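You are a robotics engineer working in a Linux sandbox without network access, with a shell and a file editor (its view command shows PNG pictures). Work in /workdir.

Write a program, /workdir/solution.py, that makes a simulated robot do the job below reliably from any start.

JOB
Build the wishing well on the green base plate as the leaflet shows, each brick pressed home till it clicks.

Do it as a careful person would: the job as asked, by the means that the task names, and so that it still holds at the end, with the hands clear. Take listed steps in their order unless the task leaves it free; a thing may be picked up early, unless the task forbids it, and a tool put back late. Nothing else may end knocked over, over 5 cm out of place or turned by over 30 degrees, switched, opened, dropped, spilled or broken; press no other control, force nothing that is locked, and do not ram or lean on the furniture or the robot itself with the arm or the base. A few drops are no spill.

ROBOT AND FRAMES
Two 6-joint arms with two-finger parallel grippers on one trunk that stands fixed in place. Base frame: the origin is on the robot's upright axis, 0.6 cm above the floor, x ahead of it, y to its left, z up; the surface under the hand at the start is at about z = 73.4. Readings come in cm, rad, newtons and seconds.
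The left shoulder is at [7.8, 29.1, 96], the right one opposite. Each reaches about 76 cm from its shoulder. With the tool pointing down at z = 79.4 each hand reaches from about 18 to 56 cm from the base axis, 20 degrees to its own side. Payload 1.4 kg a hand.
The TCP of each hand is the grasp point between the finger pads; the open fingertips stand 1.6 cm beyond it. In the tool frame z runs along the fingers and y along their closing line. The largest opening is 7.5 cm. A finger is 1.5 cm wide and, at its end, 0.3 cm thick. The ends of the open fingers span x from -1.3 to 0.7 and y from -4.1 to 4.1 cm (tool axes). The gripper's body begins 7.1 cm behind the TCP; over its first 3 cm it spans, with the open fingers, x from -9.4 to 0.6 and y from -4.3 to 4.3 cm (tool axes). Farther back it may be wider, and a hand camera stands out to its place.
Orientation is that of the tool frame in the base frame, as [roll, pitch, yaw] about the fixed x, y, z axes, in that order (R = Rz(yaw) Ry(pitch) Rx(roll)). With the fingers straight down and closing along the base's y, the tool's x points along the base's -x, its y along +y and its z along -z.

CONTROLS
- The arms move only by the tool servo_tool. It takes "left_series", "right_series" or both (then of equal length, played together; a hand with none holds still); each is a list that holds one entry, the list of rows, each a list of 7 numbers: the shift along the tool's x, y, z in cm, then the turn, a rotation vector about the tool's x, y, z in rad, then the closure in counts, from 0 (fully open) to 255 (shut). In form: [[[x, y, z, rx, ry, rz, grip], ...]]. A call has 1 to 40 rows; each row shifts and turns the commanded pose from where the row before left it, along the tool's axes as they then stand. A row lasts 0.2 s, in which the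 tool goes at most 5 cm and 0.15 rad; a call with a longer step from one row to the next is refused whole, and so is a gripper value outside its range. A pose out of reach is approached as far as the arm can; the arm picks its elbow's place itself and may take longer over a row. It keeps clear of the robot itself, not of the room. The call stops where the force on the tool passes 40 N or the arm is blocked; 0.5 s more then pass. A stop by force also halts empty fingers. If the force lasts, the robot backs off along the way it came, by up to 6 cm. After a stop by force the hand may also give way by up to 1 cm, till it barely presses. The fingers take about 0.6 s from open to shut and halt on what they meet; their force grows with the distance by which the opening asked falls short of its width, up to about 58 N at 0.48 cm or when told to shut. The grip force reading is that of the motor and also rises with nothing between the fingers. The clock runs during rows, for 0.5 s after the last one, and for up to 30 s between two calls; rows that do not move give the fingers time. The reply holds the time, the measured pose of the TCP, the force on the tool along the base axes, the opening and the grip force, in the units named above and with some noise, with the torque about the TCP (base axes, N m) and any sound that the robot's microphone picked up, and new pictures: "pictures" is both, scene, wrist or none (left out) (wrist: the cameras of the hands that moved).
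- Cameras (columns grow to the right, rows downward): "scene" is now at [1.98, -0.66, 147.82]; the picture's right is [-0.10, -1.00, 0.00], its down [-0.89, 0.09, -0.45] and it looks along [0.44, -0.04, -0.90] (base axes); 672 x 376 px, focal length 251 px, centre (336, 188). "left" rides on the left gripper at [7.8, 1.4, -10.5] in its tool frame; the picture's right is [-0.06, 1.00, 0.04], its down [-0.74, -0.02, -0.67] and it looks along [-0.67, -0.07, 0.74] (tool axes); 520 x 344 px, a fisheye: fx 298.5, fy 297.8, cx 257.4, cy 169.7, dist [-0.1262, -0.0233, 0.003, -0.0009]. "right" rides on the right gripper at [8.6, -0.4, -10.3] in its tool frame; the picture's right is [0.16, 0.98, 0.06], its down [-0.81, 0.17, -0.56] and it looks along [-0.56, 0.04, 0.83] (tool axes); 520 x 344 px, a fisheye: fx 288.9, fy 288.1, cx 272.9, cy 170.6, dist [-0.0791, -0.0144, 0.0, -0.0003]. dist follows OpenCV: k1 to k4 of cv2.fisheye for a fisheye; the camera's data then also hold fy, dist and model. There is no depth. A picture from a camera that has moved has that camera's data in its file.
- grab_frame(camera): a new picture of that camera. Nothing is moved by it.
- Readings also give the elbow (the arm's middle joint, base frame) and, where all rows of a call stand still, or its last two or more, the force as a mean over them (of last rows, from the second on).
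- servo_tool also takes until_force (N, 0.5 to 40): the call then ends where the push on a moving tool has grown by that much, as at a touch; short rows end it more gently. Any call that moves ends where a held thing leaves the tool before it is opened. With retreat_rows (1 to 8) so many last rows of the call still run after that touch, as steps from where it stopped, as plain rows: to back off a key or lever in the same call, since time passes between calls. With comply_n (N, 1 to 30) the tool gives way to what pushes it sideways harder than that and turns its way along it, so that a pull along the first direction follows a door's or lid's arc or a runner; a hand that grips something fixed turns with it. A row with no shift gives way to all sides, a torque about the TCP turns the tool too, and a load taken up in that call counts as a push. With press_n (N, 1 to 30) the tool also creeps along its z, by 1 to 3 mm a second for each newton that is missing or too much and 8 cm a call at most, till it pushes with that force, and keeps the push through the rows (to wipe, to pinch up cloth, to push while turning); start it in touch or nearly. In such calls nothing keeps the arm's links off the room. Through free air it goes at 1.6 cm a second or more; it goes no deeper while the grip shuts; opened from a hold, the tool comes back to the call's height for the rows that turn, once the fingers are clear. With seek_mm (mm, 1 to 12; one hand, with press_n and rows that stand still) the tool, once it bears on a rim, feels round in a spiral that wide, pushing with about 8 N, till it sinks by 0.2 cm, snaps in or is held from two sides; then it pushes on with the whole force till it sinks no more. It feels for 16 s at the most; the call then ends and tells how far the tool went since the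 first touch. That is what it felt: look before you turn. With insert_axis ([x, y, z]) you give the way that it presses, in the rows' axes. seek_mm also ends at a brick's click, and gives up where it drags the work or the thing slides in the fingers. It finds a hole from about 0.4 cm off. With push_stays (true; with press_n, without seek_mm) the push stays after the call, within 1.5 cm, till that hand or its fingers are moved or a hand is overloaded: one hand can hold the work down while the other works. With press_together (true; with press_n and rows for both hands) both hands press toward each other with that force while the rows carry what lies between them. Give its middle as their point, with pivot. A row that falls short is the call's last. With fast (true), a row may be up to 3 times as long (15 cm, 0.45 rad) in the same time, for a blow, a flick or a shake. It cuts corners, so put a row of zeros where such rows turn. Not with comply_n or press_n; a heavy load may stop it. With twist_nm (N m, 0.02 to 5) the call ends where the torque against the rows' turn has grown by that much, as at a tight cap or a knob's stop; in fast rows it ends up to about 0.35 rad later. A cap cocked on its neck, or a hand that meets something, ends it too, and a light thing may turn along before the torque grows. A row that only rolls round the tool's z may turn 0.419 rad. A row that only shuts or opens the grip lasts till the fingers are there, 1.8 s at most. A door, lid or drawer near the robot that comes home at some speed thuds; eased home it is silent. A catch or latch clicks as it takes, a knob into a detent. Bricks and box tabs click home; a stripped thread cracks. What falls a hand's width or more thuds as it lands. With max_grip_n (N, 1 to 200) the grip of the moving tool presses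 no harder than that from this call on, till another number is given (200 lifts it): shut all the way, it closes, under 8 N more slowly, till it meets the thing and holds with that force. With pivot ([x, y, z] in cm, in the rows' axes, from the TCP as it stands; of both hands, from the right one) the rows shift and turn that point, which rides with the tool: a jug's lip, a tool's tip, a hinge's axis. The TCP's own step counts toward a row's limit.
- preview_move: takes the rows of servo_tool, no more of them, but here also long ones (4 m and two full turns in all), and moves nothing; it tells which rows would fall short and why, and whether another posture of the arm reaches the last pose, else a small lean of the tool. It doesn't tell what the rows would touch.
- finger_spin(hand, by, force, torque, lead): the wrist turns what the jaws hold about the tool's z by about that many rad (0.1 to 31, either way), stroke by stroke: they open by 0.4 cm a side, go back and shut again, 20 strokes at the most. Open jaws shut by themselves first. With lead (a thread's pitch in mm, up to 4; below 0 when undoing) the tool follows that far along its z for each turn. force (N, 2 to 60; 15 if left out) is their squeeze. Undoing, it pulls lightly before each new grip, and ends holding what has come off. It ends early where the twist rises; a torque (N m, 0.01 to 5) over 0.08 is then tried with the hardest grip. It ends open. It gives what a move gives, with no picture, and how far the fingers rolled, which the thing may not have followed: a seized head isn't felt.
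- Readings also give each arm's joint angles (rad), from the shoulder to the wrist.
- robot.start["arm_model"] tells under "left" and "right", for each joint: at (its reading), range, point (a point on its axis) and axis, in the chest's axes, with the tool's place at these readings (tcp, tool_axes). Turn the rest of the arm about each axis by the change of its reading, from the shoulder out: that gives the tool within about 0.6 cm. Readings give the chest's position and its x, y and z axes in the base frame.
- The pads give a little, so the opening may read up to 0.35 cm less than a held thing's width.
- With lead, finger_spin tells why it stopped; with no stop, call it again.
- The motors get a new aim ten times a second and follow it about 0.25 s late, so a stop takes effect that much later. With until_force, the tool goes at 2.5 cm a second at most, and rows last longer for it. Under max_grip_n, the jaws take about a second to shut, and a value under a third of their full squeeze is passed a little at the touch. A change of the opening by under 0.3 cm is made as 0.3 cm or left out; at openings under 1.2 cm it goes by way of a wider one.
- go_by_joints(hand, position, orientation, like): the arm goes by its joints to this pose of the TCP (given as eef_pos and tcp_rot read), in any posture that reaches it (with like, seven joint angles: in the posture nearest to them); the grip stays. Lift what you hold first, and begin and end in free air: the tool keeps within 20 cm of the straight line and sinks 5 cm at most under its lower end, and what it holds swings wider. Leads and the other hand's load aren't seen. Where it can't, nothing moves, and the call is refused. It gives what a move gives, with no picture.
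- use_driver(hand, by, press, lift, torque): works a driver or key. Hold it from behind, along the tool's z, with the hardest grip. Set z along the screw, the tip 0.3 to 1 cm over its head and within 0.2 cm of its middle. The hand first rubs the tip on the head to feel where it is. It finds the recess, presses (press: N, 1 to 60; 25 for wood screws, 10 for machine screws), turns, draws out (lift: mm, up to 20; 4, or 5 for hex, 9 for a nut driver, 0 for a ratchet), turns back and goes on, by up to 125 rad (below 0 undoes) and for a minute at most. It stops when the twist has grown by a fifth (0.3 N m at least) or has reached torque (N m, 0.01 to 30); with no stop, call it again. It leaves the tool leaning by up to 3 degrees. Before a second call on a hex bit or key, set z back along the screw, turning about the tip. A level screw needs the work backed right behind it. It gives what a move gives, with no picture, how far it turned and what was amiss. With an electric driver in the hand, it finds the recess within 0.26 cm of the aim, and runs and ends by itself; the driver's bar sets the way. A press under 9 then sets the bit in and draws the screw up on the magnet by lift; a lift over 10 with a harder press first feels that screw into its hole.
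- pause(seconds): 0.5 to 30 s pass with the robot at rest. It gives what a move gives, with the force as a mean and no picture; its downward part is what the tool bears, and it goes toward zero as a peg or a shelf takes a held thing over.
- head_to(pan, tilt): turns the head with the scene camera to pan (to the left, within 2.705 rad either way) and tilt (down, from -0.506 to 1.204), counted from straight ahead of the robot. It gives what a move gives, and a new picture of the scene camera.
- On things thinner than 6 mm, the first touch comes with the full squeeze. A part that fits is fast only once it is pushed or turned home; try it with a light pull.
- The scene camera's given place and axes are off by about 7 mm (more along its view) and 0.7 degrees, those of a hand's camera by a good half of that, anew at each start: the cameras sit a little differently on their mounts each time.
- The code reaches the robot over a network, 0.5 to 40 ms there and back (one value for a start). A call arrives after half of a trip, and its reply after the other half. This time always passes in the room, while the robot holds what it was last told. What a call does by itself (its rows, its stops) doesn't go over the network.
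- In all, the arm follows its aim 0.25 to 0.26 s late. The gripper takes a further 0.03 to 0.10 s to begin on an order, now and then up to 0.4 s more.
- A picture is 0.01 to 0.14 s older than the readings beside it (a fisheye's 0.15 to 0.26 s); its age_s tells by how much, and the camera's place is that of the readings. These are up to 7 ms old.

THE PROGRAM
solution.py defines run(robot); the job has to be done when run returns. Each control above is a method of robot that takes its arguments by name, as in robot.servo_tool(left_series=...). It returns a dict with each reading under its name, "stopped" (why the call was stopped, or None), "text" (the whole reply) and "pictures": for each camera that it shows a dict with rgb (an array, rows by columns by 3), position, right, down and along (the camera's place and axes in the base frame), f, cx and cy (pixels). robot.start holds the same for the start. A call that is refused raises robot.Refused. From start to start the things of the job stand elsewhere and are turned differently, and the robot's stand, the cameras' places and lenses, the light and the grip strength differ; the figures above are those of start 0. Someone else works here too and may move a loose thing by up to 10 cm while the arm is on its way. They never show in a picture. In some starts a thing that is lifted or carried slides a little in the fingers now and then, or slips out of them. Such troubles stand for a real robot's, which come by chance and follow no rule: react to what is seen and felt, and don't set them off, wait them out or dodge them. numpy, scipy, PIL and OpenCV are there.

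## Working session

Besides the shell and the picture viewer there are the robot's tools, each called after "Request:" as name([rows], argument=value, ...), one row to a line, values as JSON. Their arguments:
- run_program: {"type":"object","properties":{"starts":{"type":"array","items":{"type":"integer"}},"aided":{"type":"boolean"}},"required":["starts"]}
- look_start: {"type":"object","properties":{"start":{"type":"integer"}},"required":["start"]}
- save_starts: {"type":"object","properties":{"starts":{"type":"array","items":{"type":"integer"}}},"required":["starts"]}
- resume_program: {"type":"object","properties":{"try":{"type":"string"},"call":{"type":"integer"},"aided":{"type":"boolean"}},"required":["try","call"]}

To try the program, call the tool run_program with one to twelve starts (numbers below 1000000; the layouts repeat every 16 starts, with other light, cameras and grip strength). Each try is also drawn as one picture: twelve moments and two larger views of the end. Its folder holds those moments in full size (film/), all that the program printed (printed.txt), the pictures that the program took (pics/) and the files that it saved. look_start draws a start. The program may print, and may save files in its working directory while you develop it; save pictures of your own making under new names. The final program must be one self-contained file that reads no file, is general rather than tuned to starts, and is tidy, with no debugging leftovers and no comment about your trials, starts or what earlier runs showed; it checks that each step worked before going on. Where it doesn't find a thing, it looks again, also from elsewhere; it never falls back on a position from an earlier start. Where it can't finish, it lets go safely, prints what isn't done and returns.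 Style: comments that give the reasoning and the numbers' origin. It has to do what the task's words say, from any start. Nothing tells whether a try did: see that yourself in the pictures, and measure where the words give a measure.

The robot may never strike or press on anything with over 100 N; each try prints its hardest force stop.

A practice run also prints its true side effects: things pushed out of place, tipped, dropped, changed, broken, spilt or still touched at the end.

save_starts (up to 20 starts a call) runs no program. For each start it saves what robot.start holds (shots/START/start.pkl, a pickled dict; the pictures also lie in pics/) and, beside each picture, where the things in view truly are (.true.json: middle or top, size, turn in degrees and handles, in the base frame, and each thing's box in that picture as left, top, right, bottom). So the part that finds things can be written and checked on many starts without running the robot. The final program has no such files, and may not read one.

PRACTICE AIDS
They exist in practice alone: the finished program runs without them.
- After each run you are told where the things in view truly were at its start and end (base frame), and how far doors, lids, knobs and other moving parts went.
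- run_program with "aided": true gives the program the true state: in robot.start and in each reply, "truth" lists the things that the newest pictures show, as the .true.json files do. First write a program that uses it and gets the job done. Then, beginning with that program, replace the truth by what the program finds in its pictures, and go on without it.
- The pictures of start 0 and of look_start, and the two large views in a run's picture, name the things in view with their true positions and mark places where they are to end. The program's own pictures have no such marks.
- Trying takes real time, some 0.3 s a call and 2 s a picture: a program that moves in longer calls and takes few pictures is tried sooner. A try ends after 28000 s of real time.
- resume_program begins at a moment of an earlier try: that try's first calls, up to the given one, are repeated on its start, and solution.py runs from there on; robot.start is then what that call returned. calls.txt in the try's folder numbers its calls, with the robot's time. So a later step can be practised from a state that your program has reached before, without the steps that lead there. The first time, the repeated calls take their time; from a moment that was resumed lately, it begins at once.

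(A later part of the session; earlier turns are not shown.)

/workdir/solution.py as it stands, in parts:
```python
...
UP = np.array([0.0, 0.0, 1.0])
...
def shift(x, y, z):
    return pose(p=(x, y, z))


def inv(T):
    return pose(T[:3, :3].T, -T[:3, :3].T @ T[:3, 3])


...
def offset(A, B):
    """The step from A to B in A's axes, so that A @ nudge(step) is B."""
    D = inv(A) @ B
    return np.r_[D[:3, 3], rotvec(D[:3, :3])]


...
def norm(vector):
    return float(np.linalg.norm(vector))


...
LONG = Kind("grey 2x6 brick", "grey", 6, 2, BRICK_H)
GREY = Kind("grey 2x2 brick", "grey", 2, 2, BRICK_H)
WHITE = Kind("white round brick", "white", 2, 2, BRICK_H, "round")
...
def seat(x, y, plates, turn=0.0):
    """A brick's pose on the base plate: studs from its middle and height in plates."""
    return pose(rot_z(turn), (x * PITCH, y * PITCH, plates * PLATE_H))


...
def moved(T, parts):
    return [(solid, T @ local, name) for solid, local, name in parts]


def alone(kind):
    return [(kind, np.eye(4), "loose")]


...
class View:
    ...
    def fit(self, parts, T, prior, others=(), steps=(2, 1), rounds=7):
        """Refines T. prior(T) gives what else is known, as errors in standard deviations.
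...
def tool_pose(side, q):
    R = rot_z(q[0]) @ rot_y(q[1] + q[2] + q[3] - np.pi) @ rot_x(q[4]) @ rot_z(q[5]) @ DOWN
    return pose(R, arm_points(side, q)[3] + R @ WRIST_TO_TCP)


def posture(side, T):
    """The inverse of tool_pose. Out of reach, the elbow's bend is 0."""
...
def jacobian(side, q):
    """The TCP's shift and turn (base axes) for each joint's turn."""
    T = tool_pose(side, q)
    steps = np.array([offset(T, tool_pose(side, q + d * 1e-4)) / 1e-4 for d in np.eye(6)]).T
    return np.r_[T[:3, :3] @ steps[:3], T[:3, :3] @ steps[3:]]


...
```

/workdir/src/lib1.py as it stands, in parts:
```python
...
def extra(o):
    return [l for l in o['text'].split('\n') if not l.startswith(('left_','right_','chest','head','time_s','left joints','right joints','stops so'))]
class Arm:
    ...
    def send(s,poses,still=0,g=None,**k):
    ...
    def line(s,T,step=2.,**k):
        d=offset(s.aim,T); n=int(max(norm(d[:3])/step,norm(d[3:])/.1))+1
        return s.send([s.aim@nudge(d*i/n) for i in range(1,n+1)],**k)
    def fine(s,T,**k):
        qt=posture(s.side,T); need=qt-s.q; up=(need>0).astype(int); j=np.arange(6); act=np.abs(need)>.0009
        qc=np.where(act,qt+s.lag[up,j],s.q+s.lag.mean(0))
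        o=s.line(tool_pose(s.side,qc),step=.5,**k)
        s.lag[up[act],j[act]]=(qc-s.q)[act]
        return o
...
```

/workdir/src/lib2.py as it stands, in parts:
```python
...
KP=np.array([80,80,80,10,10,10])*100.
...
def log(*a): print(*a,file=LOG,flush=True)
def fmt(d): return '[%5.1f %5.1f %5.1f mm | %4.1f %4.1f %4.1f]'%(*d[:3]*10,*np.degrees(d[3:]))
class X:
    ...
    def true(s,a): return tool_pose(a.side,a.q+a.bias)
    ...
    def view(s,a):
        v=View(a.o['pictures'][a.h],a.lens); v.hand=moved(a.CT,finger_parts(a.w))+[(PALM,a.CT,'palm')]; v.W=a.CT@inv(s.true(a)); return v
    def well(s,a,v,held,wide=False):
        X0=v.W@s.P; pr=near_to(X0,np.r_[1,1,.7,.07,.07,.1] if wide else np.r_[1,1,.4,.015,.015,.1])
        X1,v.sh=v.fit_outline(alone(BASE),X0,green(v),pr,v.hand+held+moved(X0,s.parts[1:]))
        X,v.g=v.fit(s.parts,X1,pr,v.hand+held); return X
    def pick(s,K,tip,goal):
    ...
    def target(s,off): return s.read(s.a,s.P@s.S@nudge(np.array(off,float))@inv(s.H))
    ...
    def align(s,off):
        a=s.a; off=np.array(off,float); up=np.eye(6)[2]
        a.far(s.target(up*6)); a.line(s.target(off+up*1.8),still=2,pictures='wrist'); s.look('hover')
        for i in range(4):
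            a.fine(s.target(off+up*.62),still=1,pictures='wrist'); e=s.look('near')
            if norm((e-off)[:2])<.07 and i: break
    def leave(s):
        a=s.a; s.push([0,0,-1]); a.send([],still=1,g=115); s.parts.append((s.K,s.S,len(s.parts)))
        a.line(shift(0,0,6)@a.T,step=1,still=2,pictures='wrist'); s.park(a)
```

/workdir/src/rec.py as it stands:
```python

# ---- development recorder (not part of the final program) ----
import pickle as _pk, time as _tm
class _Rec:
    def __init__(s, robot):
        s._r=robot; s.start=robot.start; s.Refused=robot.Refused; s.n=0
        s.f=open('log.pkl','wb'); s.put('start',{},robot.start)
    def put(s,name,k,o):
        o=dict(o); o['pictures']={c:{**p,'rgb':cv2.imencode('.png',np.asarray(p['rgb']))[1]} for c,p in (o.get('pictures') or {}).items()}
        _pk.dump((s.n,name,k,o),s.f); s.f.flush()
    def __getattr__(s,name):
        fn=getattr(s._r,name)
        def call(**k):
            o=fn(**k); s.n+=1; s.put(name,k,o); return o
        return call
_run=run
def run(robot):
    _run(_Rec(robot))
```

```bash
cd /workdir; for r in runs/009_*; do echo $r; cut -c1-200 $r/exp.txt | sed 's/ P \[[^]]*\]//; s/  */ /g'; done
```

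```text
runs/009_start0
fingers left 0.889344262295082 161.64391479492187 [ -1.8 2.8 -0.2 mm | 0.4 -0.6 0.3]
fingers right 0.8151260504201681 106.27071685791016 [ -1.3 -0.7 -9.5 mm | 0.1 -0.3 0.1]
 see grey 2x2 brick right [ -4.3 -7.6 2.5 mm | 0.0 -0.2 0.4] 44.90378265380859
 see grey 2x2 brick right [ 1.9 -2.1 0.5 mm | 0.0 0.2 0.4] 59.793574523925784
 grasp [ -0.5 -1.2 -2.0 mm | -0.1 0.3 0.2]
 opening 3.06
 20 hover [ 0.7 0.6 23.8 mm | 0.0 -0.4 0.2] inhand [ -0.4 0.1 3.0 mm | 0.2 -0.7 0.6] z 79.20 F [-0. -0. 1.] 1.00 594 114 
 21 near [ 2.5 0.9 4.9 mm | 0.3 0.1 -0.2] inhand [ -0.0 0.1 0.1 mm | 0.2 0.3 -0.3] z 77.30 F [ 1. -1. 6.] 0.99 704 103 
 22 near [ 1.9 0.2 5.5 mm | 0.3 0.3 0.1] inhand [ -0.1 -0.0 -0.1 mm | 0.1 0.1 0.0] z 77.37 F [ 0. -0. 0.] 0.99 720 101 
 23 touch [ 0.1 -0.2 5.0 mm | 0.1 0.6 0.2] inhand [ 0.0 -0.0 0.1 mm | -0.0 0.0 0.1] z 77.29 F [-1. -1. 2.] 0.99 719 98 
 24 F5 [ 0.4 0.2 3.7 mm | 0.1 0.4 0.1] inhand [ -0.1 -0.1 -0.2 mm | -0.2 -0.0 -0.0] z 77.16 F [-2. -1. 4.] 0.99 728 98 
 25 F10 [ 0.4 0.2 3.5 mm | 0.1 0.4 -0.0] inhand [ -0.0 0.0 -0.0 mm | 0.0 -0.0 -0.1] z 77.11 F [-2. -1. 10.] 0.99 728 99 
 26 F16 [ 0.5 0.2 0.8 mm | 0.2 0.3 0.2] inhand [ 0.2 -0.0 0.3 mm | -0.0 0.0 0.3] z 76.79 F [-1. -1. 14.] 0.99 744 103 heard: click 
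 see pink round brick right [ -5.8 -11.2 6.9 mm | 0.4 0.3 -0.3] 56.5948486328125
 see pink round brick right [ 2.8 -1.2 -2.1 mm | 0.5 0.1 0.5] 68.24037628173828
 grasp [ -5.4 -0.8 1.1 mm | -0.0 0.7 -0.0]
 opening 3.06
 39 hover [ -4.6 0.7 20.6 mm | 0.2 -0.1 -0.6] inhand [ -1.9 0.1 -0.5 mm | 0.3 -0.7 -0.2] z 78.91 F [0. 0. 1.] 1.00 601 93 
 40 near [ -4.3 0.2 7.9 mm | 0.7 0.4 0.0] inhand [ 0.3 0.2 0.6 mm | 0.3 0.4 0.2] z 77.52 F [-3. -1. 1.] 1.00 697 90 
 41 near [ -0.4 0.5 3.2 mm | 0.3 0.1 0.1] inhand [ -0.4 0.1 -0.3 mm | 0.1 0.4 -0.7] z 77.20 F [1. 0. 1.] 1.00 675 86 
 42 touch [ -0.5 0.5 3.0 mm | 0.4 0.4 -0.2] inhand [ 0.0 0.0 0.1 mm | 0.1 0.2 -0.1] z 77.11 F [ 0. -0. 4.] 1.00 676 85 
 43 F5 [ -0.5 0.6 2.8 mm | 0.5 0.6 -0.2] inhand [ -0.0 0.0 0.0 mm | 0.1 0.2 0.1] z 77.08 F [-0. -0. 4.] 1.00 687 85 
 44 F10 [ -0.5 0.5 2.5 mm | 0.3 1.0 -0.1] inhand [ 0.0 -0.1 0.2 mm | -0.1 0.3 0.2] z 77.02 F [ 0. -0. 9.] 1.00 666 82 
 45 F16 [ 0.2 0.4 0.2 mm | 0.2 0.3 -0.1] inhand [ 0.6 -0.1 0.4 mm | -0.2 -0.6 0.2] z 76.70 F [-2. -1. 14.] 1.00 672 81 heard: click, pop 
 see blue tile right [ 3.4 -4.1 0.0 mm | 0.1 0.0 0.2] 94.48992919921875
 see blue tile right [ 1.2 -0.4 0.7 mm | 0.1 0.0 0.1] 114.37832641601562
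 grasp [ -0.2 -3.1 0.6 mm | -0.5 0.0 0.2]
 opening 3.09
 58 hover [ 1.5 -0.9 22.9 mm | 0.4 -0.2 0.5] inhand [ -0.1 1.6 1.4 mm | 0.4 -0.0 0.6] z 78.48 F [-0. -0. 1.] 1.00 527 95 
 59 near [ 1.6 -0.7 19.9 mm | 0.2 -0.3 0.1] inhand [ 0.0 0.0 -0.0 mm | -0.1 -0.1 0.0] z 78.14 F [ 1. -1. 12.] 1.00 539 94 
 60 near [ 1.5 -0.5 18.0 mm | -4.9 -1.9 -0.7] inhand [ -0.1 -0.2 0.4 mm | -4.9 -1.2 -0.8] z 77.87 F [ 0. -0. 15.] 1.00 525 94 
 61 near [ 1.3 -0.9 19.7 mm | 0.4 -0.9 0.3] inhand [ 0.1 -0.2 -0.1 mm | -0.4 -0.3 0.2] z 78.18 F [-1. -1. 13.] 1.00 544 90 
 62 near [ 1.3 -0.7 18.4 mm | -3.9 -2.0 0.4] inhand [ 0.0 -0.1 0.5 mm | -4.3 -1.1 0.2] z 77.95 F [ 2. 0. 21.] 1.00 541 96 
 63 touch [ 1.3 -0.9 17.9 mm | -5.7 -2.8 0.8] inhand [ 0.1 -0.1 -0.0 mm | -1.8 -0.9 0.4] z 77.90 F [ 0. -1. 24.] 1.00 564 101 
 64 F5 [ 1.4 -0.8 17.9 mm | -6.0 -3.2 0.9] inhand [ 0.1 0.0 0.0 mm | -0.3 -0.3 0.1] z 77.99 F [ 1. -0. 5.] 1.00 560 96 
 65 F10 [ 1.4 -0.8 17.9 mm | -6.0 -3.2 0.9] inhand [ -0.0 0.0 0.0 mm | -0.0 0.0 0.0] z 77.96 F [-3. -1. 9.] 1.00 570 98 
 66 F16 [ 1.3 -0.9 17.9 mm | -6.0 -3.1 0.9] inhand [ -0.0 -0.0 -0.0 mm | -0.1 0.0 -0.1] z 77.93 F [-3. -2. 15.] 1.00 560 97 
 67 F23 [ 1.2 -0.9 17.7 mm | -6.2 -3.1 0.8] inhand [ -0.1 -0.0 -0.1 mm | -0.1 0.1 -0.1] z 77.87 F [-2. -1. 22.] 1.00 553 96 
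 68 F32 [ 1.1 -0.9 17.4 mm | -6.8 -3.4 0.7] inhand [ -0.1 0.0 0.1 mm | -0.7 0.3 -0.1] z 77.72 F [-2. -2. 31.] 1.00 553 98 
runs/009_start27
fingers left 0.9004149377593361 141.55083923339845 [ 0.2 -2.7 -1.1 mm | -0.1 -0.0 -0.0]
fingers right 0.9078947368421053 131.6874786376953 [ -1.3 -2.5 -1.2 mm | 0.0 -0.2 0.0]
 see grey 2x2 brick left [ 10.2 2.1 -3.4 mm | -0.1 -0.3 0.4] 41.39421691894531
 see grey 2x2 brick left [ -1.8 0.2 1.4 mm | -0.2 -0.2 0.5] 51.929656982421875
 grasp [ -1.2 0.6 -0.9 mm | -0.0 -0.1 -0.1]
 opening 3.07
 20 hover [ 2.3 1.9 21.6 mm | 0.2 0.1 0.5] inhand [ -0.0 1.2 0.1 mm | 0.3 -0.2 0.3] z 79.19 F [0. 0. 0.] 0.96 442 68 
 21 near [ 2.3 -0.3 8.1 mm | -1.2 -0.0 0.3] inhand [ -0.0 -0.0 0.2 mm | -0.9 0.1 0.1] z 77.80 F [ 4. -3. 0.] 0.96 494 67 
 22 near [ 1.0 -0.4 7.2 mm | -0.6 -0.2 -0.2] inhand [ -0.1 -0.1 -0.0 mm | 0.1 0.0 -0.2] z 77.79 F [ 3. -3. -0.] 0.94 504 60 
 23 near [ 0.8 0.8 6.6 mm | 0.3 0.5 -0.1] inhand [ -0.1 0.0 -0.0 mm | 0.0 0.4 -0.3] z 77.69 F [-2. 2. 0.] 0.94 524 66 
 24 touch [ 0.6 1.2 5.4 mm | 0.8 0.5 -0.0] inhand [ 0.0 0.2 0.1 mm | 0.4 -0.1 0.0] z 77.49 F [-1. 1. 3.] 0.95 528 64 
 25 F5 [ 0.5 1.1 5.3 mm | 0.7 0.5 -0.1] inhand [ -0.0 -0.0 -0.0 mm | -0.0 0.1 -0.1] z 77.45 F [-1. 1. 5.] 0.94 520 60 
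 26 F10 [ 0.5 1.1 5.3 mm | 0.5 0.3 0.0] inhand [ 0.0 -0.0 0.1 mm | -0.1 -0.1 0.0] z 77.31 F [-2. 2. 9.] 0.94 527 61 
 27 F16 [ 0.6 1.2 5.2 mm | 0.3 -0.0 0.4] inhand [ 0.1 0.1 -0.0 mm | 0.1 -0.1 0.3] z 77.22 F [ 1. -1. 17.] 0.94 528 60 
 28 F23 [ 0.0 0.8 1.1 mm | -0.3 0.2 -0.2] inhand [ -0.1 0.1 0.6 mm | -0.1 0.3 -0.5] z 76.60 F [-1. 1. 22.] 0.94 525 50 heard: click 
 see pink round brick left [ 0.8 -3.1 -1.8 mm | 0.2 0.0 0.3] 61.26800384521484
 see pink round brick left [ -0.7 0.2 -1.1 mm | 0.3 -0.2 0.2] 64.24270324707031
 grasp [ 0.7 -1.6 -0.6 mm | -0.3 0.1 0.1]
 opening 3.07
 41 hover [ 2.9 -2.3 16.5 mm | -0.9 0.2 0.1] inhand [ 0.2 0.2 0.8 mm | -1.0 0.6 0.2] z 78.55 F [ 0. -0. 1.] 0.97 492 90 
 42 near [ 3.7 -1.7 7.2 mm | 0.2 0.2 0.5] inhand [ -0.1 -0.0 0.2 mm | 0.3 0.1 0.4] z 77.60 F [ 1. 0. -0.] 0.98 549 84 
 43 near [ 2.1 1.2 6.4 mm | 0.1 0.4 0.0] inhand [ -0.0 0.1 -0.2 mm | -0.1 0.3 -0.2] z 77.54 F [-1. 1. -0.] 0.98 501 83 
 44 near [ 2.5 2.9 8.2 mm | 0.8 0.0 -0.8] inhand [ 0.1 -0.0 0.1 mm | 0.4 -0.1 -0.4] z 77.73 F [ 2. -2. -0.] 0.99 533 95 
 45 near [ 2.6 0.2 6.3 mm | -0.3 0.1 -0.0] inhand [ -0.0 0.1 -0.3 mm | -0.4 -0.0 0.3] z 77.51 F [-4. 3. 1.] 0.98 539 80 
 46 touch [ 2.9 -0.4 4.4 mm | -0.2 -0.3 -0.2] inhand [ -0.0 0.1 -0.1 mm | 0.2 -0.3 -0.2] z 77.32 F [-2. 1. 2.] 0.99 541 83 
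 47 F5 [ 3.0 -0.4 4.3 mm | 0.2 -0.5 -0.4] inhand [ 0.1 0.0 0.0 mm | 0.3 -0.4 -0.1] z 77.24 F [-0. -0. 6.] 0.98 533 83 
 48 F10 [ 3.0 -0.2 4.3 mm | 0.5 -0.8 -0.4] inhand [ 0.0 0.1 -0.0 mm | 0.3 -0.3 -0.1] z 77.17 F [-0. -0. 10.] 0.98 525 80 
 49 F16 [ 3.0 -0.3 4.3 mm | 0.6 -0.8 -0.4] inhand [ -0.0 -0.0 -0.0 mm | -0.0 -0.0 0.1] z 77.07 F [-1. 0. 15.] 0.99 542 83 
 50 F23 [ 3.0 -0.2 4.1 mm | 0.5 -0.1 -0.6] inhand [ -0.0 0.0 -0.1 mm | -0.1 0.3 -0.2] z 76.95 F [ 0. -1. 23.] 0.97 532 81 
 51 F32 [ 2.9 -0.3 4.1 mm | 0.2 0.6 -0.7] inhand [ -0.0 -0.1 0.2 mm | -0.1 0.4 0.0] z 76.42 F [-2. 1. 30.] 0.99 535 81 
 see blue tile right [ -0.2 3.3 -0.9 mm | 0.4 -0.1 0.3] 91.42691192626953
 see blue tile right [ -2.4 0.5 -0.9 mm | 0.3 -0.2 -0.4] 99.18721618652344
 grasp [ 1.8 7.6 -3.4 mm | 1.3 -0.6 0.2]
 opening 3.07
 64 hover [ 3.9 -1.6 12.0 mm | -1.0 0.5 -0.5] inhand [ 1.5 0.2 0.5 mm | -0.1 -0.2 0.3] z 77.70 F [1. 2. 1.] 0.95 472 81 
 65 near [ 0.0 -2.4 4.4 mm | -0.3 -0.4 0.2] inhand [ -0.0 0.0 -0.0 mm | 0.1 -0.3 -0.0] z 76.96 F [ 0. -0. 2.] 0.96 522 76 
 66 near [ -0.8 -1.9 5.9 mm | 0.0 -0.2 0.2] inhand [ 0.0 0.0 0.0 mm | 0.3 -0.0 -0.1] z 77.16 F [ 0. 2. -0.] 0.95 513 74 
 67 near [ 0.5 -2.7 5.7 mm | -0.4 -0.4 0.0] inhand [ -0.0 0.0 0.0 mm | -0.0 0.0 -0.1] z 77.09 F [ 0. -0. 0.] 0.96 513 74 
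 68 near [ -0.8 2.3 10.6 mm | 0.1 -0.2 -0.0] inhand [ 0.1 -0.1 0.1 mm | -0.2 -0.5 0.0] z 77.65 F [ 3. 5. -0.] 0.95 457 80 
 69 touch [ -0.8 3.0 4.8 mm | 0.5 0.1 -0.0] inhand [ 0.0 0.1 0.1 mm | 0.2 0.3 0.1] z 77.00 F [2. 2. 2.] 0.95 494 75 
 70 F5 [ -0.9 2.9 4.7 mm | 0.3 0.3 0.3] inhand [ -0.1 -0.1 -0.2 mm | -0.3 0.1 0.3] z 76.91 F [0. 0. 4.] 0.95 518 79 
 71 F10 [ -0.8 2.9 4.8 mm | 0.3 0.2 0.3] inhand [ 0.1 0.0 0.2 mm | -0.0 -0.2 -0.0] z 76.77 F [-0. 0. 8.] 0.95 497 76 
 72 F16 [ -1.0 2.9 4.3 mm | -0.1 -0.0 0.1] inhand [ -0.1 0.0 -0.1 mm | -0.2 -0.2 -0.2] z 76.60 F [-1. -3. 15.] 0.93 501 75 
 73 F23 [ -0.9 3.0 4.3 mm | 0.1 -0.2 -0.2] inhand [ 0.1 0.0 0.2 mm | 0.1 -0.3 -0.3] z 76.40 F [-1. -1. 21.] 0.94 506 74 
 74 F32 [ -0.9 3.0 4.3 mm | -0.4 -0.5 -0.4] inhand [ 0.0 -0.0 0.2 mm | -0.3 -0.5 -0.2] z 75.59 F [-1. -1. 29.] 0.92 520 77 
runs/009_start8
fingers left 0.8899521531100478 127.3816162109375 [ -9.4 -4.5 1.8 mm | 0.7 -0.4 0.1]
fingers right 0.9554794520547946 125.47347106933594 [ 9.1 -1.6 -4.4 mm | 0.5 0.1 0.1]
 see grey 2x2 brick left [ -2.9 -4.9 0.4 mm | 0.0 -0.0 -0.3] 50.78010711669922
 see grey 2x2 brick left [ -0.8 -1.0 -0.9 mm | 0.2 -0.0 -0.3] 49.6631362915039
 grasp [ 0.2 -0.1 1.1 mm | -0.2 -0.1 0.2]
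 opening 3.08
 20 hover [ 4.7 0.4 21.2 mm | -0.5 -0.1 1.0] inhand [ 0.3 0.0 2.0 mm | 0.4 -0.6 1.0] z 80.05 F [-0. 1. 0.] 1.00 428 55 
 21 near [ 0.6 -0.4 5.9 mm | 0.0 0.6 -0.6] inhand [ -0.2 0.3 0.2 mm | 0.4 0.5 -0.8] z 78.51 F [-1. 1. 0.] 1.00 481 47 
 22 near [ -1.9 -0.9 5.8 mm | 0.1 0.8 -0.5] inhand [ -0.2 -0.0 -0.1 mm | 0.2 0.5 -0.5] z 78.53 F [-0. 0. 1.] 1.00 483 48 
 23 near [ -0.8 1.7 6.5 mm | 0.2 0.1 0.4] inhand [ 0.0 0.2 0.3 mm | -0.2 0.0 0.4] z 78.59 F [ 1. -1. -1.] 1.00 484 53 
 24 near [ -0.6 -0.7 6.7 mm | 0.0 -0.1 -0.1] inhand [ 0.1 -0.4 -0.5 mm | 0.2 -0.3 0.1] z 78.64 F [-1. 0. 0.] 1.00 496 57 
 25 touch [ -0.5 -0.2 5.0 mm | 0.3 0.2 -0.4] inhand [ -0.2 0.4 0.5 mm | 0.0 0.3 -0.3] z 78.39 F [-1. 0. 3.] 1.00 476 53 
 26 F5 [ -0.5 -0.2 5.1 mm | 0.2 0.2 -0.2] inhand [ 0.1 0.1 0.1 mm | -0.0 -0.1 0.2] z 78.38 F [ 1. -0. 5.] 1.00 486 56 
 27 F10 [ -0.5 -0.3 5.0 mm | 0.3 0.3 -0.3] inhand [ -0.0 -0.1 -0.1 mm | -0.0 0.1 -0.1] z 78.41 F [-1. 1. 10.] 1.00 488 54 
 28 F16 [ -0.5 -0.3 4.9 mm | 0.1 0.4 -0.1] inhand [ 0.0 -0.0 0.0 mm | -0.1 0.2 0.1] z 78.39 F [ 1. -0. 16.] 1.00 483 54 
 29 F23 [ -0.3 -0.1 5.1 mm | 0.3 0.4 -0.1] inhand [ 0.1 0.1 0.2 mm | 0.1 -0.2 0.0] z 78.37 F [-0. 1. 22.] 1.00 488 54 
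 30 F32 [ -0.4 -0.4 4.7 mm | 0.5 0.5 0.1] inhand [ -0.1 -0.3 -0.4 mm | -0.0 0.1 0.2] z 78.03 F [ 1. -1. 31.] 1.00 491 53 
 see pink round brick right [ 4.3 -1.8 -3.6 mm | 0.1 -0.1 0.2] 68.45663757324219
 see pink round brick right [ 0.8 -0.8 0.6 mm | 0.3 0.5 0.4] 86.42244262695313
 grasp [ -0.4 0.3 0.1 mm | 0.1 -0.3 -0.0]
 opening 3.08
 43 hover [ 2.1 0.8 20.0 mm | -0.6 0.2 -0.6] inhand [ 1.3 0.2 1.8 mm | 0.2 -1.2 0.2] z 79.95 F [1. 2. 0.] 1.00 477 114 
 44 near [ 0.8 2.1 7.8 mm | 0.1 0.2 -0.4] inhand [ -0.1 0.0 -0.1 mm | 0.2 0.2 -0.2] z 78.75 F [-1. -0. 1.] 1.00 514 116 
 45 near [ 0.0 -0.3 5.3 mm | -0.2 -0.1 0.1] inhand [ -0.2 -0.1 -0.4 mm | -0.1 0.1 0.0] z 78.56 F [-1. -0. 1.] 1.00 545 114 
 46 near [ 0.7 0.3 4.9 mm | 0.0 0.0 -0.1] inhand [ 0.1 0.0 0.2 mm | -0.0 0.0 -0.1] z 78.49 F [-0. -0. 0.] 1.00 521 113 
 47 near [ 0.4 0.7 5.8 mm | 0.1 -0.0 -0.3] inhand [ 0.1 0.1 0.1 mm | 0.1 0.1 -0.2] z 78.59 F [-2. -2. 0.] 1.00 535 114 
 48 touch [ -1.0 1.8 5.5 mm | 0.5 0.3 -0.2] inhand [ -0.0 -0.0 -0.0 mm | 0.0 -0.1 0.1] z 78.52 F [1. 2. 2.] 1.00 548 111 
 49 F5 [ -1.0 1.8 5.5 mm | 0.5 0.2 -0.2] inhand [ 0.0 -0.0 0.0 mm | 0.0 0.0 0.0] z 78.49 F [0. 1. 5.] 1.00 563 114 
 50 F10 [ -1.0 1.8 5.4 mm | 0.7 0.2 -0.2] inhand [ -0.0 0.0 -0.1 mm | 0.1 -0.1 -0.1] z 78.41 F [-1. 0. 10.] 1.00 546 113 
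 51 F16 [ -0.9 1.8 5.5 mm | 0.7 0.3 -0.2] inhand [ 0.1 -0.0 0.1 mm | -0.1 0.2 0.0] z 78.30 F [-1. -0. 16.] 1.00 559 114 
 52 F23 [ -0.9 1.8 5.5 mm | 0.6 -0.0 -0.3] inhand [ 0.0 0.0 0.0 mm | 0.1 -0.1 -0.0] z 78.27 F [ 1. -0. 22.] 1.00 576 120 
 53 F32 [ -1.0 1.8 5.4 mm | 0.5 -0.2 -0.3] inhand [ -0.1 -0.0 -0.1 mm | 0.0 -0.1 -0.0] z 77.71 F [ 0. -0. 30.] 1.00 565 118 
 see blue tile right [ -3.8 -2.8 -1.9 mm | -0.3 -0.5 -0.2] 78.51635131835937
 see blue tile right [ 0.3 0.2 -1.3 mm | -0.4 -0.2 0.1] 91.84986267089843
 grasp [ 1.5 -0.6 -2.2 mm | -0.1 -0.3 -0.0]
 opening 3.08
 66 hover [ 4.4 -3.9 20.0 mm | -1.0 -0.3 -0.0] inhand [ 1.5 0.2 5.3 mm | -0.4 -0.0 0.2] z 79.42 F [0. 0. 1.] 0.96 462 103 
 67 near [ 4.4 -5.3 6.0 mm | -0.3 -0.0 0.4] inhand [ -0.1 -0.1 0.0 mm | 0.1 0.5 0.1] z 78.01 F [-1. -1. 2.] 0.99 576 98 
 68 near [ 4.2 -5.4 6.1 mm | -0.9 -0.6 0.5] inhand [ -0.1 -0.1 -0.2 mm | -0.4 0.1 0.2] z 78.04 F [-2. -3. 2.] 0.99 570 101 
 69 near [ 2.6 -4.6 6.3 mm | 0.2 0.4 1.1] inhand [ 0.0 0.0 0.1 mm | 0.1 0.1 -0.2] z 78.03 F [-1. -2. 1.] 0.97 553 92 
 70 near [ 2.6 -4.9 6.2 mm | 0.0 -0.3 0.5] inhand [ 0.0 0.1 0.1 mm | 0.3 -0.1 -0.2] z 78.05 F [-1. -2. 1.] 0.98 549 95 
 71 touch [ 2.6 -4.9 6.3 mm | 0.2 -0.4 0.4] inhand [ 0.1 0.0 0.1 mm | 0.2 -0.1 -0.1] z 78.02 F [-1. -1. 4.] 0.99 549 95 
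 72 F5 [ 2.7 -4.8 6.4 mm | 0.2 -0.3 0.3] inhand [ -0.0 0.0 -0.0 mm | 0.1 0.0 -0.1] z 78.00 F [-0. -0. 4.] 0.98 560 96 
 73 F10 [ 2.6 -4.9 6.3 mm | 0.3 -0.2 0.2] inhand [ -0.0 0.0 -0.0 mm | 0.1 0.0 -0.0] z 77.94 F [-1. -1. 9.] 0.98 544 94 
 74 F16 [ 2.6 -4.8 6.3 mm | 0.5 -0.2 0.1] inhand [ 0.0 0.0 0.0 mm | 0.3 -0.1 -0.1] z 77.86 F [-1. -3. 15.] 0.98 568 97 
 75 F23 [ 2.6 -4.9 6.3 mm | 0.6 -0.2 -0.1] inhand [ 0.1 -0.0 0.2 mm | -0.0 -0.0 0.0] z 77.76 F [-2. -2. 22.] 0.98 549 95 
 76 F32 [ 2.6 -4.8 6.4 mm | 0.8 -0.2 -0.4] inhand [ 0.0 0.1 0.1 mm | 0.2 -0.1 -0.3] z 77.25 F [-0. -2. 31.] 0.99 543 95 
```

```bash
cd /workdir && cat > tmp/e3.py <<'E'
def run(robot):
    x=X(robot); mode=int(round(x.P[0,3]*10)); rs=np.random.RandomState(mode)
    def look(tag,touch=False):
        a=x.a; v=x.view(a); K=x.K; X0=a.CT@x.H
        Xw=x.well(a,v,moved(X0,alone(K))); P=inv(v.W)@Xw; dP=offset(x.P,P); x.P=P; S=Xw@x.S
        if touch:
            pr=lambda X:np.r_[offset(X0,X)/np.r_[.3,.3,.3,.02,.02,.05],(offset(S,X)[2]-.42)/.003]
        else: pr=lambda X:np.r_[offset(X0,X)/np.r_[.3,.3,.003,.004,.004,.05]]
        Xh,g=v.fit(alone(K),X0,pr,v.hand+moved(Xw,x.parts)); x.H=inv(a.CT)@Xh
        e=offset(S,Xh); log('  %3d %-6s'%(robot.n,tag),fmt(e),'Fz %.1f'%a.F[2],'dP',(dP[:2]*10).round(1),*extra(a.o)); return e
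    def aim(T,F):
        a=x.a; r=(x.true(a)@x.H)[:3,3]-x.true(a)[:3,3]; f=np.array(F,float)
        return tool_pose(a.side,posture(a.side,T)+jacobian(a.side,a.q+a.bias).T@np.r_[f,np.cross(r,f)]/KP)
    def touch(off):
        a=x.a; a.fine(x.target(off+np.eye(6)[2]*.8)); a.fine(x.target(off+np.eye(6)[2]*.55)); a.fine(x.target(off+np.eye(6)[2]*.4)); lag=a.lag.copy()
        a.line(shift(0,0,-.6)@a.aim,step=.2,still=2,pictures='wrist')
    if mode==422:
        for K,goal,mm in ((GREY,seat(2,0,1),4),(GREY,seat(-2,0,1),9)):
            a=x.pick(K,.8,goal)
            if not a: a=x.pick(WHITE,.8,goal)
            x.align([.15,.1,0,0,0,0]); touch(np.r_[.15,.1,0,0,0,0]); look('touch',True)
            a.send([],still=4,press_n=25,seek_mm=mm,pictures='wrist'); x.look('seek'); log(a.o['text'])
            a.send([a.aim@shift(0,0,-.3)],until_force=.5); log(a.o['stopped']); x.leave()
        return
    a=x.pick(LONG if mode==330 else GREY,.8,seat(0,0,1)); x.align([.25,0,0,0,0,0]); touch(np.r_[.25,0,0,0,0,0]); look('touch',True)
    N={387:3,399:4.5}.get(mode,3.5)
    for t in range(6):
        ang=rs.uniform(0,6.28); touch(np.r_[.17*np.cos(ang),.17*np.sin(ang),0,0,0,0]); e=look('touch')
        R=(x.P@x.S)[:3,:3]; d=-R@np.r_[e[:2],0]; u=d/norm(d); T0=a.T.copy(); tr=[]
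        for Fl in np.arange(0,3.6,.5):
            a.line(aim(shift(*d)@T0,u*Fl-[0,0,N]),step=.2); m=(a.T-T0)[:3,3]*10; tr.append('%.1f:(%.1f %.1f %.1f)'%(Fl,m@u,m@np.cross(UP,u),m[2]))
            if m@u>norm(d)*10+2: break
        log('     ',*tr); a.line(aim(a.T,[0,0,-N]),step=.3,still=2,pictures='wrist'); look('slid')
    x.leave()
E
cat src/p[1-4]_*.py src/lib1.py src/lib2.py tmp/e3.py src/rec.py > solution.py
```

```text
(no output)
```

Request:
run_program(starts=[8,27,0,3], aided=true)

```text
start 8: the program ran to its end; ended at 148 s after 87 calls; force stops 0; side effects: none; picture: runs/010_start8/film.png
truly, at the start (base frame, cm): green base plate middle [38.7, 4.9, 75.7], turned 83.0 degrees; blue two-by-two building tile middle [48.3, -12.7, 75.5], turned -159.0 degrees; grey two-by-six brick middle [38.9, -29.7, 76.4], turned -20.0 degrees; grey two-by-six brick middle [47.2, 28.8, 76.4], turned 178.0 degrees; grey two-by-two brick middle [37.8, 23.5, 76.4], turned -67.0 degrees; grey two-by-two brick middle [42.8, 18.2, 76.4], turned 44.0 degrees; white round brick middle [32.0, 31.4, 76.4], turned 15.0 degrees; white round brick middle [39.8, 35.7, 76.4], turned -30.0 degrees; pink round brick middle [44.2, -23.8, 76.4], turned 162.0 degrees; pink round brick middle [50.1, 11.2, 76.4], turned 108.0 degrees; brown two-by-six building plate middle [36.2, -8.6, 75.7], turned -163.0 degrees; purple two-by-two brick middle [24.2, 36.0, 75.9], turned 138.0 degrees; purple two-by-two sloped brick middle [26.3, -19.8, 75.9], turned -16.0 degrees; purple two-by-two sloped brick middle [27.1, 0.3, 75.9], turned 156.0 degrees; purple two-by-two sloped brick middle [23.4, 28.6, 75.9], turned -32.0 degrees; purple two-by-two sloped brick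 middle [51.8, -2.7, 76.4], turned 168.0 degrees
truly, at the end (base frame, cm): green base plate middle [37.8, 6.1, 75.7], turned 85.0 degrees; blue two-by-two building tile middle [48.2, -12.7, 75.5], turned -159.0 degrees; grey two-by-six brick middle [38.9, -29.7, 76.4], turned -20.0 degrees; grey two-by-six brick middle [47.2, 28.8, 76.4], turned 178.0 degrees; grey two-by-two brick middle [37.8, 23.6, 76.4], turned -67.0 degrees; grey two-by-two brick middle [37.8, 6.1, 77.3], turned 85.0 degrees; white round brick middle [32.0, 31.4, 76.4], turned 15.0 degrees; white round brick middle [39.8, 35.7, 76.4], turned -30.0 degrees; pink round brick middle [44.2, -23.8, 76.4], turned 162.0 degrees; pink round brick middle [50.1, 11.2, 76.4], turned 108.0 degrees; brown two-by-six building plate middle [36.2, -8.6, 75.7], turned -163.0 degrees; purple two-by-two brick middle [24.2, 36.0, 75.9], turned 138.0 degrees; purple two-by-two sloped brick middle [26.3, -19.8, 75.9], turned -16.0 degrees; purple two-by-two sloped brick middle [27.1, 0.3, 75.9], turned 156.0 degrees; purple two-by-two sloped brick middle [23.4, 28.6, 75.9], turned -32.0 degrees; purple two-by-two sloped brick middle [51.8, -2.7, 76.4], turned 168.0 degrees

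start 27: the program ran to its end; ended at 155 s after 58 calls; force stops 0; side effects: none; picture: runs/010_start27/film.png
truly, at the start (base frame, cm): green base plate middle [42.2, 2.6, 74.1], turned 17.0 degrees; blue two-by-two building tile middle [50.0, -7.1, 73.9], turned 139.0 degrees; grey two-by-six brick middle [50.7, -26.6, 74.8], turned 173.0 degrees; grey two-by-six brick middle [39.1, 35.9, 74.8], turned -178.0 degrees; grey two-by-two brick middle [56.5, 5.5, 74.8], turned 10.0 degrees; grey two-by-two brick middle [53.6, 30.4, 74.8], turned 113.0 degrees; white round brick middle [25.8, 44.5, 74.3], turned -92.0 degrees; white round brick middle [40.9, 28.4, 74.8], turned 44.0 degrees; pink round brick middle [34.3, 25.7, 74.8], turned -111.0 degrees; pink round brick middle [38.3, -31.1, 74.8], turned 147.0 degrees; brown two-by-six building plate middle [40.5, -13.2, 74.1], turned -145.0 degrees; purple two-by-two brick middle [42.6, 46.5, 74.3], turned 156.0 degrees; purple two-by-two sloped brick middle [29.4, -16.5, 74.3], turned -85.0 degrees; purple two-by-two sloped brick middle [27.7, 20.4, 74.3], turned -86.0 degrees; purple two-by-two sloped brick middle [51.2, -13.1, 74.8], turned -36.0 degrees; purple two-by-two sloped brick middle [26.6, 31.6, 74.3], turned 165.0 degrees
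truly, at the end (base frame, cm): green base plate middle [42.6, 2.9, 74.1], turned 18.0 degrees; blue two-by-two building tile middle [50.0, -7.1, 73.9], turned 139.0 degrees; grey two-by-six brick middle [50.7, -26.6, 74.8], turned 173.0 degrees; grey two-by-six brick middle [39.1, 35.9, 74.8], turned -178.0 degrees; grey two-by-two brick middle [56.5, 5.5, 74.8], turned 10.0 degrees; grey two-by-two brick middle [45.6, 3.9, 75.4], turned 18.0 degrees; white round brick middle [39.2, 1.5, 75.7], turned -163.0 degrees; white round brick middle [40.9, 28.4, 74.8], turned 44.0 degrees; pink round brick middle [34.3, 25.7, 74.8], turned -111.0 degrees; pink round brick middle [38.3, -31.1, 74.8], turned 147.0 degrees; brown two-by-six building plate middle [40.5, -13.2, 74.1], turned -145.0 degrees; purple two-by-two brick middle [42.6, 46.5, 74.3], turned 156.0 degrees; purple two-by-two sloped brick middle [29.4, -16.5, 74.3], turned -85.0 degrees; purple two-by-two sloped brick middle [27.7, 20.4, 74.3], turned -86.0 degrees; purple two-by-two sloped brick middle [51.2, -13.1, 74.8], turned -36.0 degrees; purple two-by-two sloped brick middle [26.6, 31.6, 74.3], turned 165.0 degrees
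   ! 89.2 stopped in row 4 (left hand): it sank and bears again, or is held from two sides; the commanded pose is now the measured one ['the left tool went since the first touch: [0.04, -0.07, -0.41]', 'heard: click', 'stopped in row 4 (left hand): it sank and bears again, or is held from two sides; the commanded pose is now the measured one']
   ! 90.3 stopped in row 1 (left hand): the force on the tool changed by as much as was asked; the commanded pose now lies on the row's line, as far along as the tool got ["stopped in row 1 (left hand): the force on the tool changed by as much as was asked; the commanded pose now lies on the row's line, as far along as the tool got"]
   ! 144.9 None ['the left tool went since the first touch: [0.18, 0.0, 0.04]']
   ! 146.0 stopped in row 1 (left hand): the force on the tool changed by as much as was asked; the commanded pose now lies on the row's line, as far along as the tool got ["stopped in row 1 (left hand): the force on the tool changed by as much as was asked; the commanded pose now lies on the row's line, as far along as the tool got"]

start 0: the program ran to its end; ended at 144 s after 76 calls; force stops 0; side effects: none; picture: runs/010_start0/film.png
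truly, at the start (base frame, cm): green base plate middle [39.9, -12.0, 74.4], turned 104.0 degrees; blue two-by-two building tile middle [46.9, -25.9, 74.2], turned 93.0 degrees; grey two-by-six brick middle [39.0, -46.3, 75.1], turned 16.0 degrees; grey two-by-six brick middle [39.0, 10.8, 75.1], turned -143.0 degrees; grey two-by-two brick middle [52.5, -23.0, 75.1], turned 155.0 degrees; grey two-by-two brick middle [42.6, 7.0, 75.1], turned 121.0 degrees; white round brick middle [49.4, -3.3, 75.1], turned -71.0 degrees; white round brick middle [23.6, 13.5, 74.6], turned 141.0 degrees; pink round brick middle [53.5, -30.9, 75.1], turned 161.0 degrees; pink round brick middle [31.0, 20.2, 75.1], turned 69.0 degrees; brown two-by-six building plate middle [34.7, -25.7, 74.4], turned 142.0 degrees; purple two-by-two brick middle [49.1, 11.2, 75.1], turned -43.0 degrees; purple two-by-two sloped brick middle [35.6, 0.2, 75.1], turned 19.0 degrees; purple two-by-two sloped brick middle [50.8, 17.6, 75.1], turned -24.0 degrees; purple two-by-two sloped brick middle [24.1, 26.2, 74.6], turned 130.0 degrees; purple two-by-two sloped brick middle [43.8, 31.9, 74.6], turned -135.0 degrees
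truly, at the end (base frame, cm): green base plate middle [38.9, -11.4, 74.4], turned 102.0 degrees; blue two-by-two building tile middle [46.9, -25.9, 74.2], turned 93.0 degrees; grey two-by-six brick middle [39.0, -46.3, 75.1], turned 16.0 degrees; grey two-by-six brick middle [39.0, 10.8, 75.1], turned -143.0 degrees; grey two-by-two brick middle [52.7, -23.0, 75.1], turned 152.0 degrees; grey two-by-two brick middle [42.6, 7.0, 75.1], turned 121.0 degrees; white round brick middle [49.4, -3.3, 75.1], turned -71.0 degrees; white round brick middle [23.6, 13.5, 74.6], turned 141.0 degrees; pink round brick middle [53.5, -30.9, 75.1], turned 161.0 degrees; pink round brick middle [31.0, 20.2, 75.1], turned 69.0 degrees; brown two-by-six building plate middle [34.7, -25.7, 74.4], turned 142.0 degrees; purple two-by-two brick middle [49.1, 11.2, 75.1], turned -43.0 degrees; purple two-by-two sloped brick middle [35.6, 0.2, 75.1], turned 19.0 degrees; purple two-by-two sloped brick middle [50.8, 17.6, 75.1], turned -24.0 degrees; purple two-by-two sloped brick middle [24.1, 26.2, 74.6], turned 130.0 degrees; purple two-by-two sloped brick middle [43.8, 31.9, 74.6], turned -135.0 degrees

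start 3: the program ran to its end; ended at 159 s after 95 calls; force stops 0; side effects: none; picture: runs/010_start3/film.png
truly, at the start (base frame, cm): green base plate middle [33.0, -20.2, 75.4], turned -1.0 degrees; blue two-by-two building tile middle [41.4, -30.9, 75.2], turned 47.0 degrees; grey two-by-six brick middle [28.2, -46.9, 76.0], turned 70.0 degrees; grey two-by-six brick middle [43.1, 11.4, 76.0], turned -106.0 degrees; grey two-by-two brick middle [36.8, 9.8, 76.0], turned 115.0 degrees; grey two-by-two brick middle [44.3, -16.1, 76.0], turned -99.0 degrees; white round brick middle [52.1, 19.9, 75.5], turned -37.0 degrees; white round brick middle [41.0, -39.3, 76.0], turned 156.0 degrees; pink round brick middle [47.2, -33.5, 76.0], turned -35.0 degrees; pink round brick middle [51.5, 5.9, 76.0], turned 46.0 degrees; brown two-by-six building plate middle [28.1, -33.6, 75.4], turned -91.0 degrees; purple two-by-two brick middle [37.9, 0.4, 76.0], turned -9.0 degrees; purple two-by-two sloped brick middle [34.3, -46.7, 76.0], turned 2.0 degrees; purple two-by-two sloped brick middle [31.5, -5.6, 76.0], turned -133.0 degrees; purple two-by-two sloped brick middle [24.3, 16.7, 75.5], turned -158.0 degrees; purple two-by-two sloped brick middle [41.6, 22.0, 75.5], turned -92.0 degrees
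truly, at the end (base frame, cm): green base plate middle [34.1, -19.7, 75.4], turned -1.0 degrees; blue two-by-two building tile middle [41.4, -30.9, 75.2], turned 47.0 degrees; grey two-by-six brick middle [34.1, -19.7, 77.0], turned 179.0 degrees; grey two-by-six brick middle [43.1, 11.5, 76.0], turned -106.0 degrees; grey two-by-two brick middle [36.8, 9.8, 76.0], turned 115.0 degrees; grey two-by-two brick middle [44.3, -16.1, 76.0], turned -99.0 degrees; white round brick middle [52.1, 19.9, 75.5], turned -37.0 degrees; white round brick middle [41.0, -39.3, 76.0], turned 156.0 degrees; pink round brick middle [47.2, -33.5, 76.0], turned -35.0 degrees; pink round brick middle [51.5, 5.9, 76.0], turned 46.0 degrees; brown two-by-six building plate middle [28.1, -33.6, 75.4], turned -91.0 degrees; purple two-by-two brick middle [38.0, 0.4, 76.0], turned -9.0 degrees; purple two-by-two sloped brick middle [34.3, -46.7, 76.0], turned 2.0 degrees; purple two-by-two sloped brick middle [31.6, -5.6, 76.0], turned -133.0 degrees; purple two-by-two sloped brick middle [24.3, 16.7, 75.5], turned -158.0 degrees; purple two-by-two sloped brick middle [41.6, 22.0, 75.5], turned -92.0 degrees
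```

```bash
cd /workdir; for r in runs/010_*; do echo $r; grep -v -E "fingers|see|grasp|opening|near|hover|^left|^right|^chest|^head" $r/exp.txt | cut -c1-420 | sed 's/ P \[[^]]*\]//; s/  */ /g'; done
```

```text
runs/010_start0
 28 touch [ 0.7 0.1 4.2 mm | -0.1 0.9 -2.1] Fz 0.8 dP [ 0.2 -0.4]
 32 touch [ -2.1 0.5 -1.0 mm | -0.2 0.5 0.1] Fz -0.1 dP [0.7 0.1]
 0.0:(1.9 2.4 -7.4) 0.5:(7.8 4.5 -9.4)
 35 slid [ 5.7 1.4 -12.7 mm | 0.3 -0.8 0.8] Fz 3.2 dP [-0.2 0.1]
 39 touch [ 1.9 -0.0 -3.6 mm | 0.1 -0.2 -0.2] Fz 0.9 dP [-0.1 0.1]
 0.0:(1.1 -1.6 -7.7) 0.5:(4.7 -1.2 -9.1)
 42 slid [ -1.7 -0.1 -16.8 mm | 0.1 0.7 1.5] Fz 1.6 dP [-2.6 -0.1]
 46 touch [ -1.0 -0.1 1.5 mm | 0.0 0.4 -0.3] Fz 0.5 dP [-1. 1.5]
 0.0:(2.1 2.2 -6.8) 0.5:(5.6 3.0 -8.9)
 49 slid [ 5.0 4.3 -12.5 mm | 0.6 -0.7 3.7] Fz 1.9 dP [0.4 0.3]
 53 touch [ 0.6 1.8 -1.9 mm | 0.0 0.2 0.5] Fz 0.5 dP [-0.1 -0.2]
 0.0:(-1.4 0.7 -7.3) 0.5:(0.8 0.9 -9.6) 1.0:(3.2 -1.4 -7.6) 1.5:(4.7 -0.7 -10.3)
 58 slid [ -1.9 -2.9 -16.7 mm | -0.7 0.8 -0.7] Fz 1.6 dP [-0.6 0.2]
 62 touch [ -3.0 -0.8 -1.2 mm | -0.1 0.3 1.1] Fz 0.6 dP [-2.6 2.8]
 0.0:(6.1 2.4 -8.2)
 64 slid [ 2.3 2.8 -12.6 mm | 0.4 0.0 -0.3] Fz 3.0 dP [-0.8 0.1]
 68 touch [ 0.1 -0.0 0.6 mm | 0.0 0.2 2.0] Fz 0.6 dP [1.7 0.4]
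 0.0:(-0.1 -4.3 -7.4) 0.5:(1.1 -4.0 -8.4) 1.0:(5.3 -3.0 -8.4)
 72 slid [ -4.1 5.6 -12.7 mm | 0.5 1.2 1.3] Fz 1.8 dP [-1.5 -0.1]
runs/010_start27
 28 touch [ 0.4 1.1 4.2 mm | -0.1 0.0 -0.3] Fz 3.9 dP [ 0.7 -0.5]
time_s: 89.2
the left tool went since the first touch: [0.04, -0.07, -0.41]
heard: click
stopped in row 4 (left hand): it sank and bears again, or is held from two sides; the commanded pose is now the measured one
stopped in row 1 (left hand): the force on the tool changed by as much as was asked; the commanded pose now lies on the row's line, as far along as the tool got
no grey 2x2 brick
 52 touch [ 2.5 1.6 4.2 mm | 0.0 -0.3 -0.2] Fz 2.0 dP [-0.1 -0.3]
time_s: 144.9
the left tool went since the first touch: [0.18, 0.0, 0.04]
stopped in row 1 (left hand): the force on the tool changed by as much as was asked; the commanded pose now lies on the row's line, as far along as the tool got
runs/010_start3
 28 touch [ 1.4 0.1 4.2 mm | -0.6 -0.1 -0.0] Fz 5.6 dP [ 0.5 -0.3]
 32 touch [ -2.0 1.2 4.4 mm | 0.0 -0.1 0.1] Fz 3.7 dP [-0.7 1.3]
 0.0:(0.5 -0.3 0.2) 0.5:(1.1 -0.5 0.2) 1.0:(3.7 0.4 -0.4) 1.5:(4.7 -0.1 -0.3)
 37 slid [ 0.3 0.0 3.6 mm | -0.0 -0.3 -0.0] Fz 3.0 dP [-1. 1.1]
 41 touch [ 0.3 0.0 3.6 mm | 0.1 -0.1 0.0] Fz 5.3 dP [ 0.3 -1.8]
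 0.0:(-0.0 0.1 0.2) 0.5:(0.3 0.1 0.2) 1.0:(0.7 0.9 0.1) 1.5:(0.9 0.2 0.3) 2.0:(0.9 0.8 -0.1) 2.5:(2.0 -0.4 0.3) 3.0:(4.1 -0.1 0.3)
 49 slid [ 0.3 0.0 3.7 mm | -0.0 0.4 -0.0] Fz 3.0 dP [3.7 0.5]
 53 touch [ 0.3 -0.0 3.6 mm | -0.0 0.1 0.0] Fz 4.2 dP [0.9 1.3]
 0.0:(0.2 -0.8 0.0) 0.5:(0.3 -0.2 0.3) 1.0:(1.2 0.3 -0.4) 1.5:(1.6 -0.6 -0.3) 2.0:(2.1 -0.8 -0.3) 2.5:(3.0 0.1 -0.1)
 60 slid [ 0.3 -0.0 3.6 mm | -0.0 0.0 0.0] Fz 3.5 dP [ 2.3 -0.2]
 64 touch [ 0.3 -0.0 3.6 mm | -0.1 0.0 0.0] Fz 4.5 dP [-1. -0.4]
 0.0:(-0.2 0.6 0.1) 0.5:(0.3 -0.3 0.2) 1.0:(0.6 -0.5 0.2) 1.5:(0.8 -0.5 0.3) 2.0:(0.9 0.1 0.1) 2.5:(1.4 -0.2 0.1) 3.0:(2.8 -0.1 0.3)
 72 slid [ 0.4 -0.0 3.6 mm | -0.0 0.0 0.0] Fz 3.6 dP [2.3 0.5]
 76 touch [ 0.4 0.0 3.7 mm | 0.1 0.0 0.1] Fz 4.1 dP [0.7 1.5]
 0.0:(-0.2 0.5 -0.2) 0.5:(0.3 0.3 -0.1) 1.0:(1.4 0.5 -0.2) 1.5:(2.3 0.2 -0.2) 2.0:(2.7 0.2 -0.3)
 82 slid [ 0.4 0.0 3.6 mm | 0.2 -0.2 0.0] Fz 5.0 dP [1.9 0.7]
 86 touch [ 0.4 0.0 3.7 mm | -0.0 -0.2 0.0] Fz 1.3 dP [-1.1 0.3]
 0.0:(-0.0 -0.3 -0.2) 0.5:(1.3 0.4 -0.1) 1.0:(1.8 0.1 -0.1) 1.5:(3.0 0.7 -0.5)
 91 slid [ 0.4 0.0 3.6 mm | 0.1 -0.4 0.1] Fz 5.0 dP [2.4 1.2]
runs/010_start8
 28 touch [ 2.4 -1.2 4.2 mm | -0.6 0.5 -0.2] Fz 2.1 dP [ 0.2 -0.7]
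 32 touch [ -0.9 -1.6 4.1 mm | 0.0 0.1 -0.0] Fz 3.2 dP [-0.7 0.5]
 0.0:(0.0 0.0 0.0) 0.5:(1.1 -0.8 -0.2) 1.0:(4.4 -0.5 -0.4)
 36 slid [ -0.2 0.0 3.2 mm | 0.4 -0.3 -0.6] Fz 2.1 dP [2. 1.5]
 40 touch [ -0.2 -0.0 3.3 mm | -0.0 -0.3 -0.6] Fz 2.1 dP [1.7 2.2]
 0.0:(0.1 -0.0 0.1) 0.5:(0.3 0.1 0.1) 1.0:(1.1 -0.3 0.1) 1.5:(2.5 0.0 0.4)
 45 slid [ -0.2 -0.0 3.2 mm | -0.0 -0.4 -0.7] Fz 1.8 dP [1.4 0.3]
 49 touch [ -0.2 -0.1 3.1 mm | 0.3 -0.6 -0.5] Fz 3.6 dP [1.9 1.4]
 0.0:(0.3 -0.2 0.0) 0.5:(1.4 -0.8 -0.2) 1.0:(1.7 -0.7 -0.3) 1.5:(3.0 -0.2 -0.2)
 54 slid [ -0.2 -0.1 3.1 mm | 0.1 -0.7 -0.4] Fz 3.4 dP [0.9 0.8]
 58 touch [ -0.2 -0.1 3.1 mm | -0.3 -0.2 -0.4] Fz 1.6 dP [-1.3 -1.2]
 0.0:(-0.7 0.5 0.2) 0.5:(1.1 -0.4 0.0) 1.0:(1.3 -0.8 0.3) 1.5:(1.6 0.3 -0.2) 2.0:(3.0 -0.4 0.1)
 64 slid [ -0.2 -0.1 3.1 mm | -0.3 -0.4 -0.4] Fz 2.3 dP [1.6 0.8]
 68 touch [ -0.1 -0.2 3.1 mm | -0.4 0.2 -0.3] Fz 1.8 dP [-2.5 1.1]
 0.0:(-0.0 0.1 0.0) 0.5:(0.5 -0.2 0.1) 1.0:(1.3 -0.9 0.3) 1.5:(4.4 0.8 0.6)
 73 slid [ -0.1 -0.1 3.2 mm | 0.3 -0.3 -0.3] Fz 2.4 dP [2.2 3.1]
 77 touch [ -0.2 -0.1 3.3 mm | 0.2 -0.2 -0.4] Fz 2.4 dP [ 0.6 -1.9]
 0.0:(-0.4 0.7 0.1) 0.5:(0.9 -0.9 0.4) 1.0:(1.3 -0.6 0.2) 1.5:(1.4 0.0 0.3) 2.0:(6.1 0.7 0.4)
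 83 slid [ -0.2 -0.1 3.3 mm | 0.4 -1.1 -0.4] Fz 3.1 dP [4.8 2.2]
```

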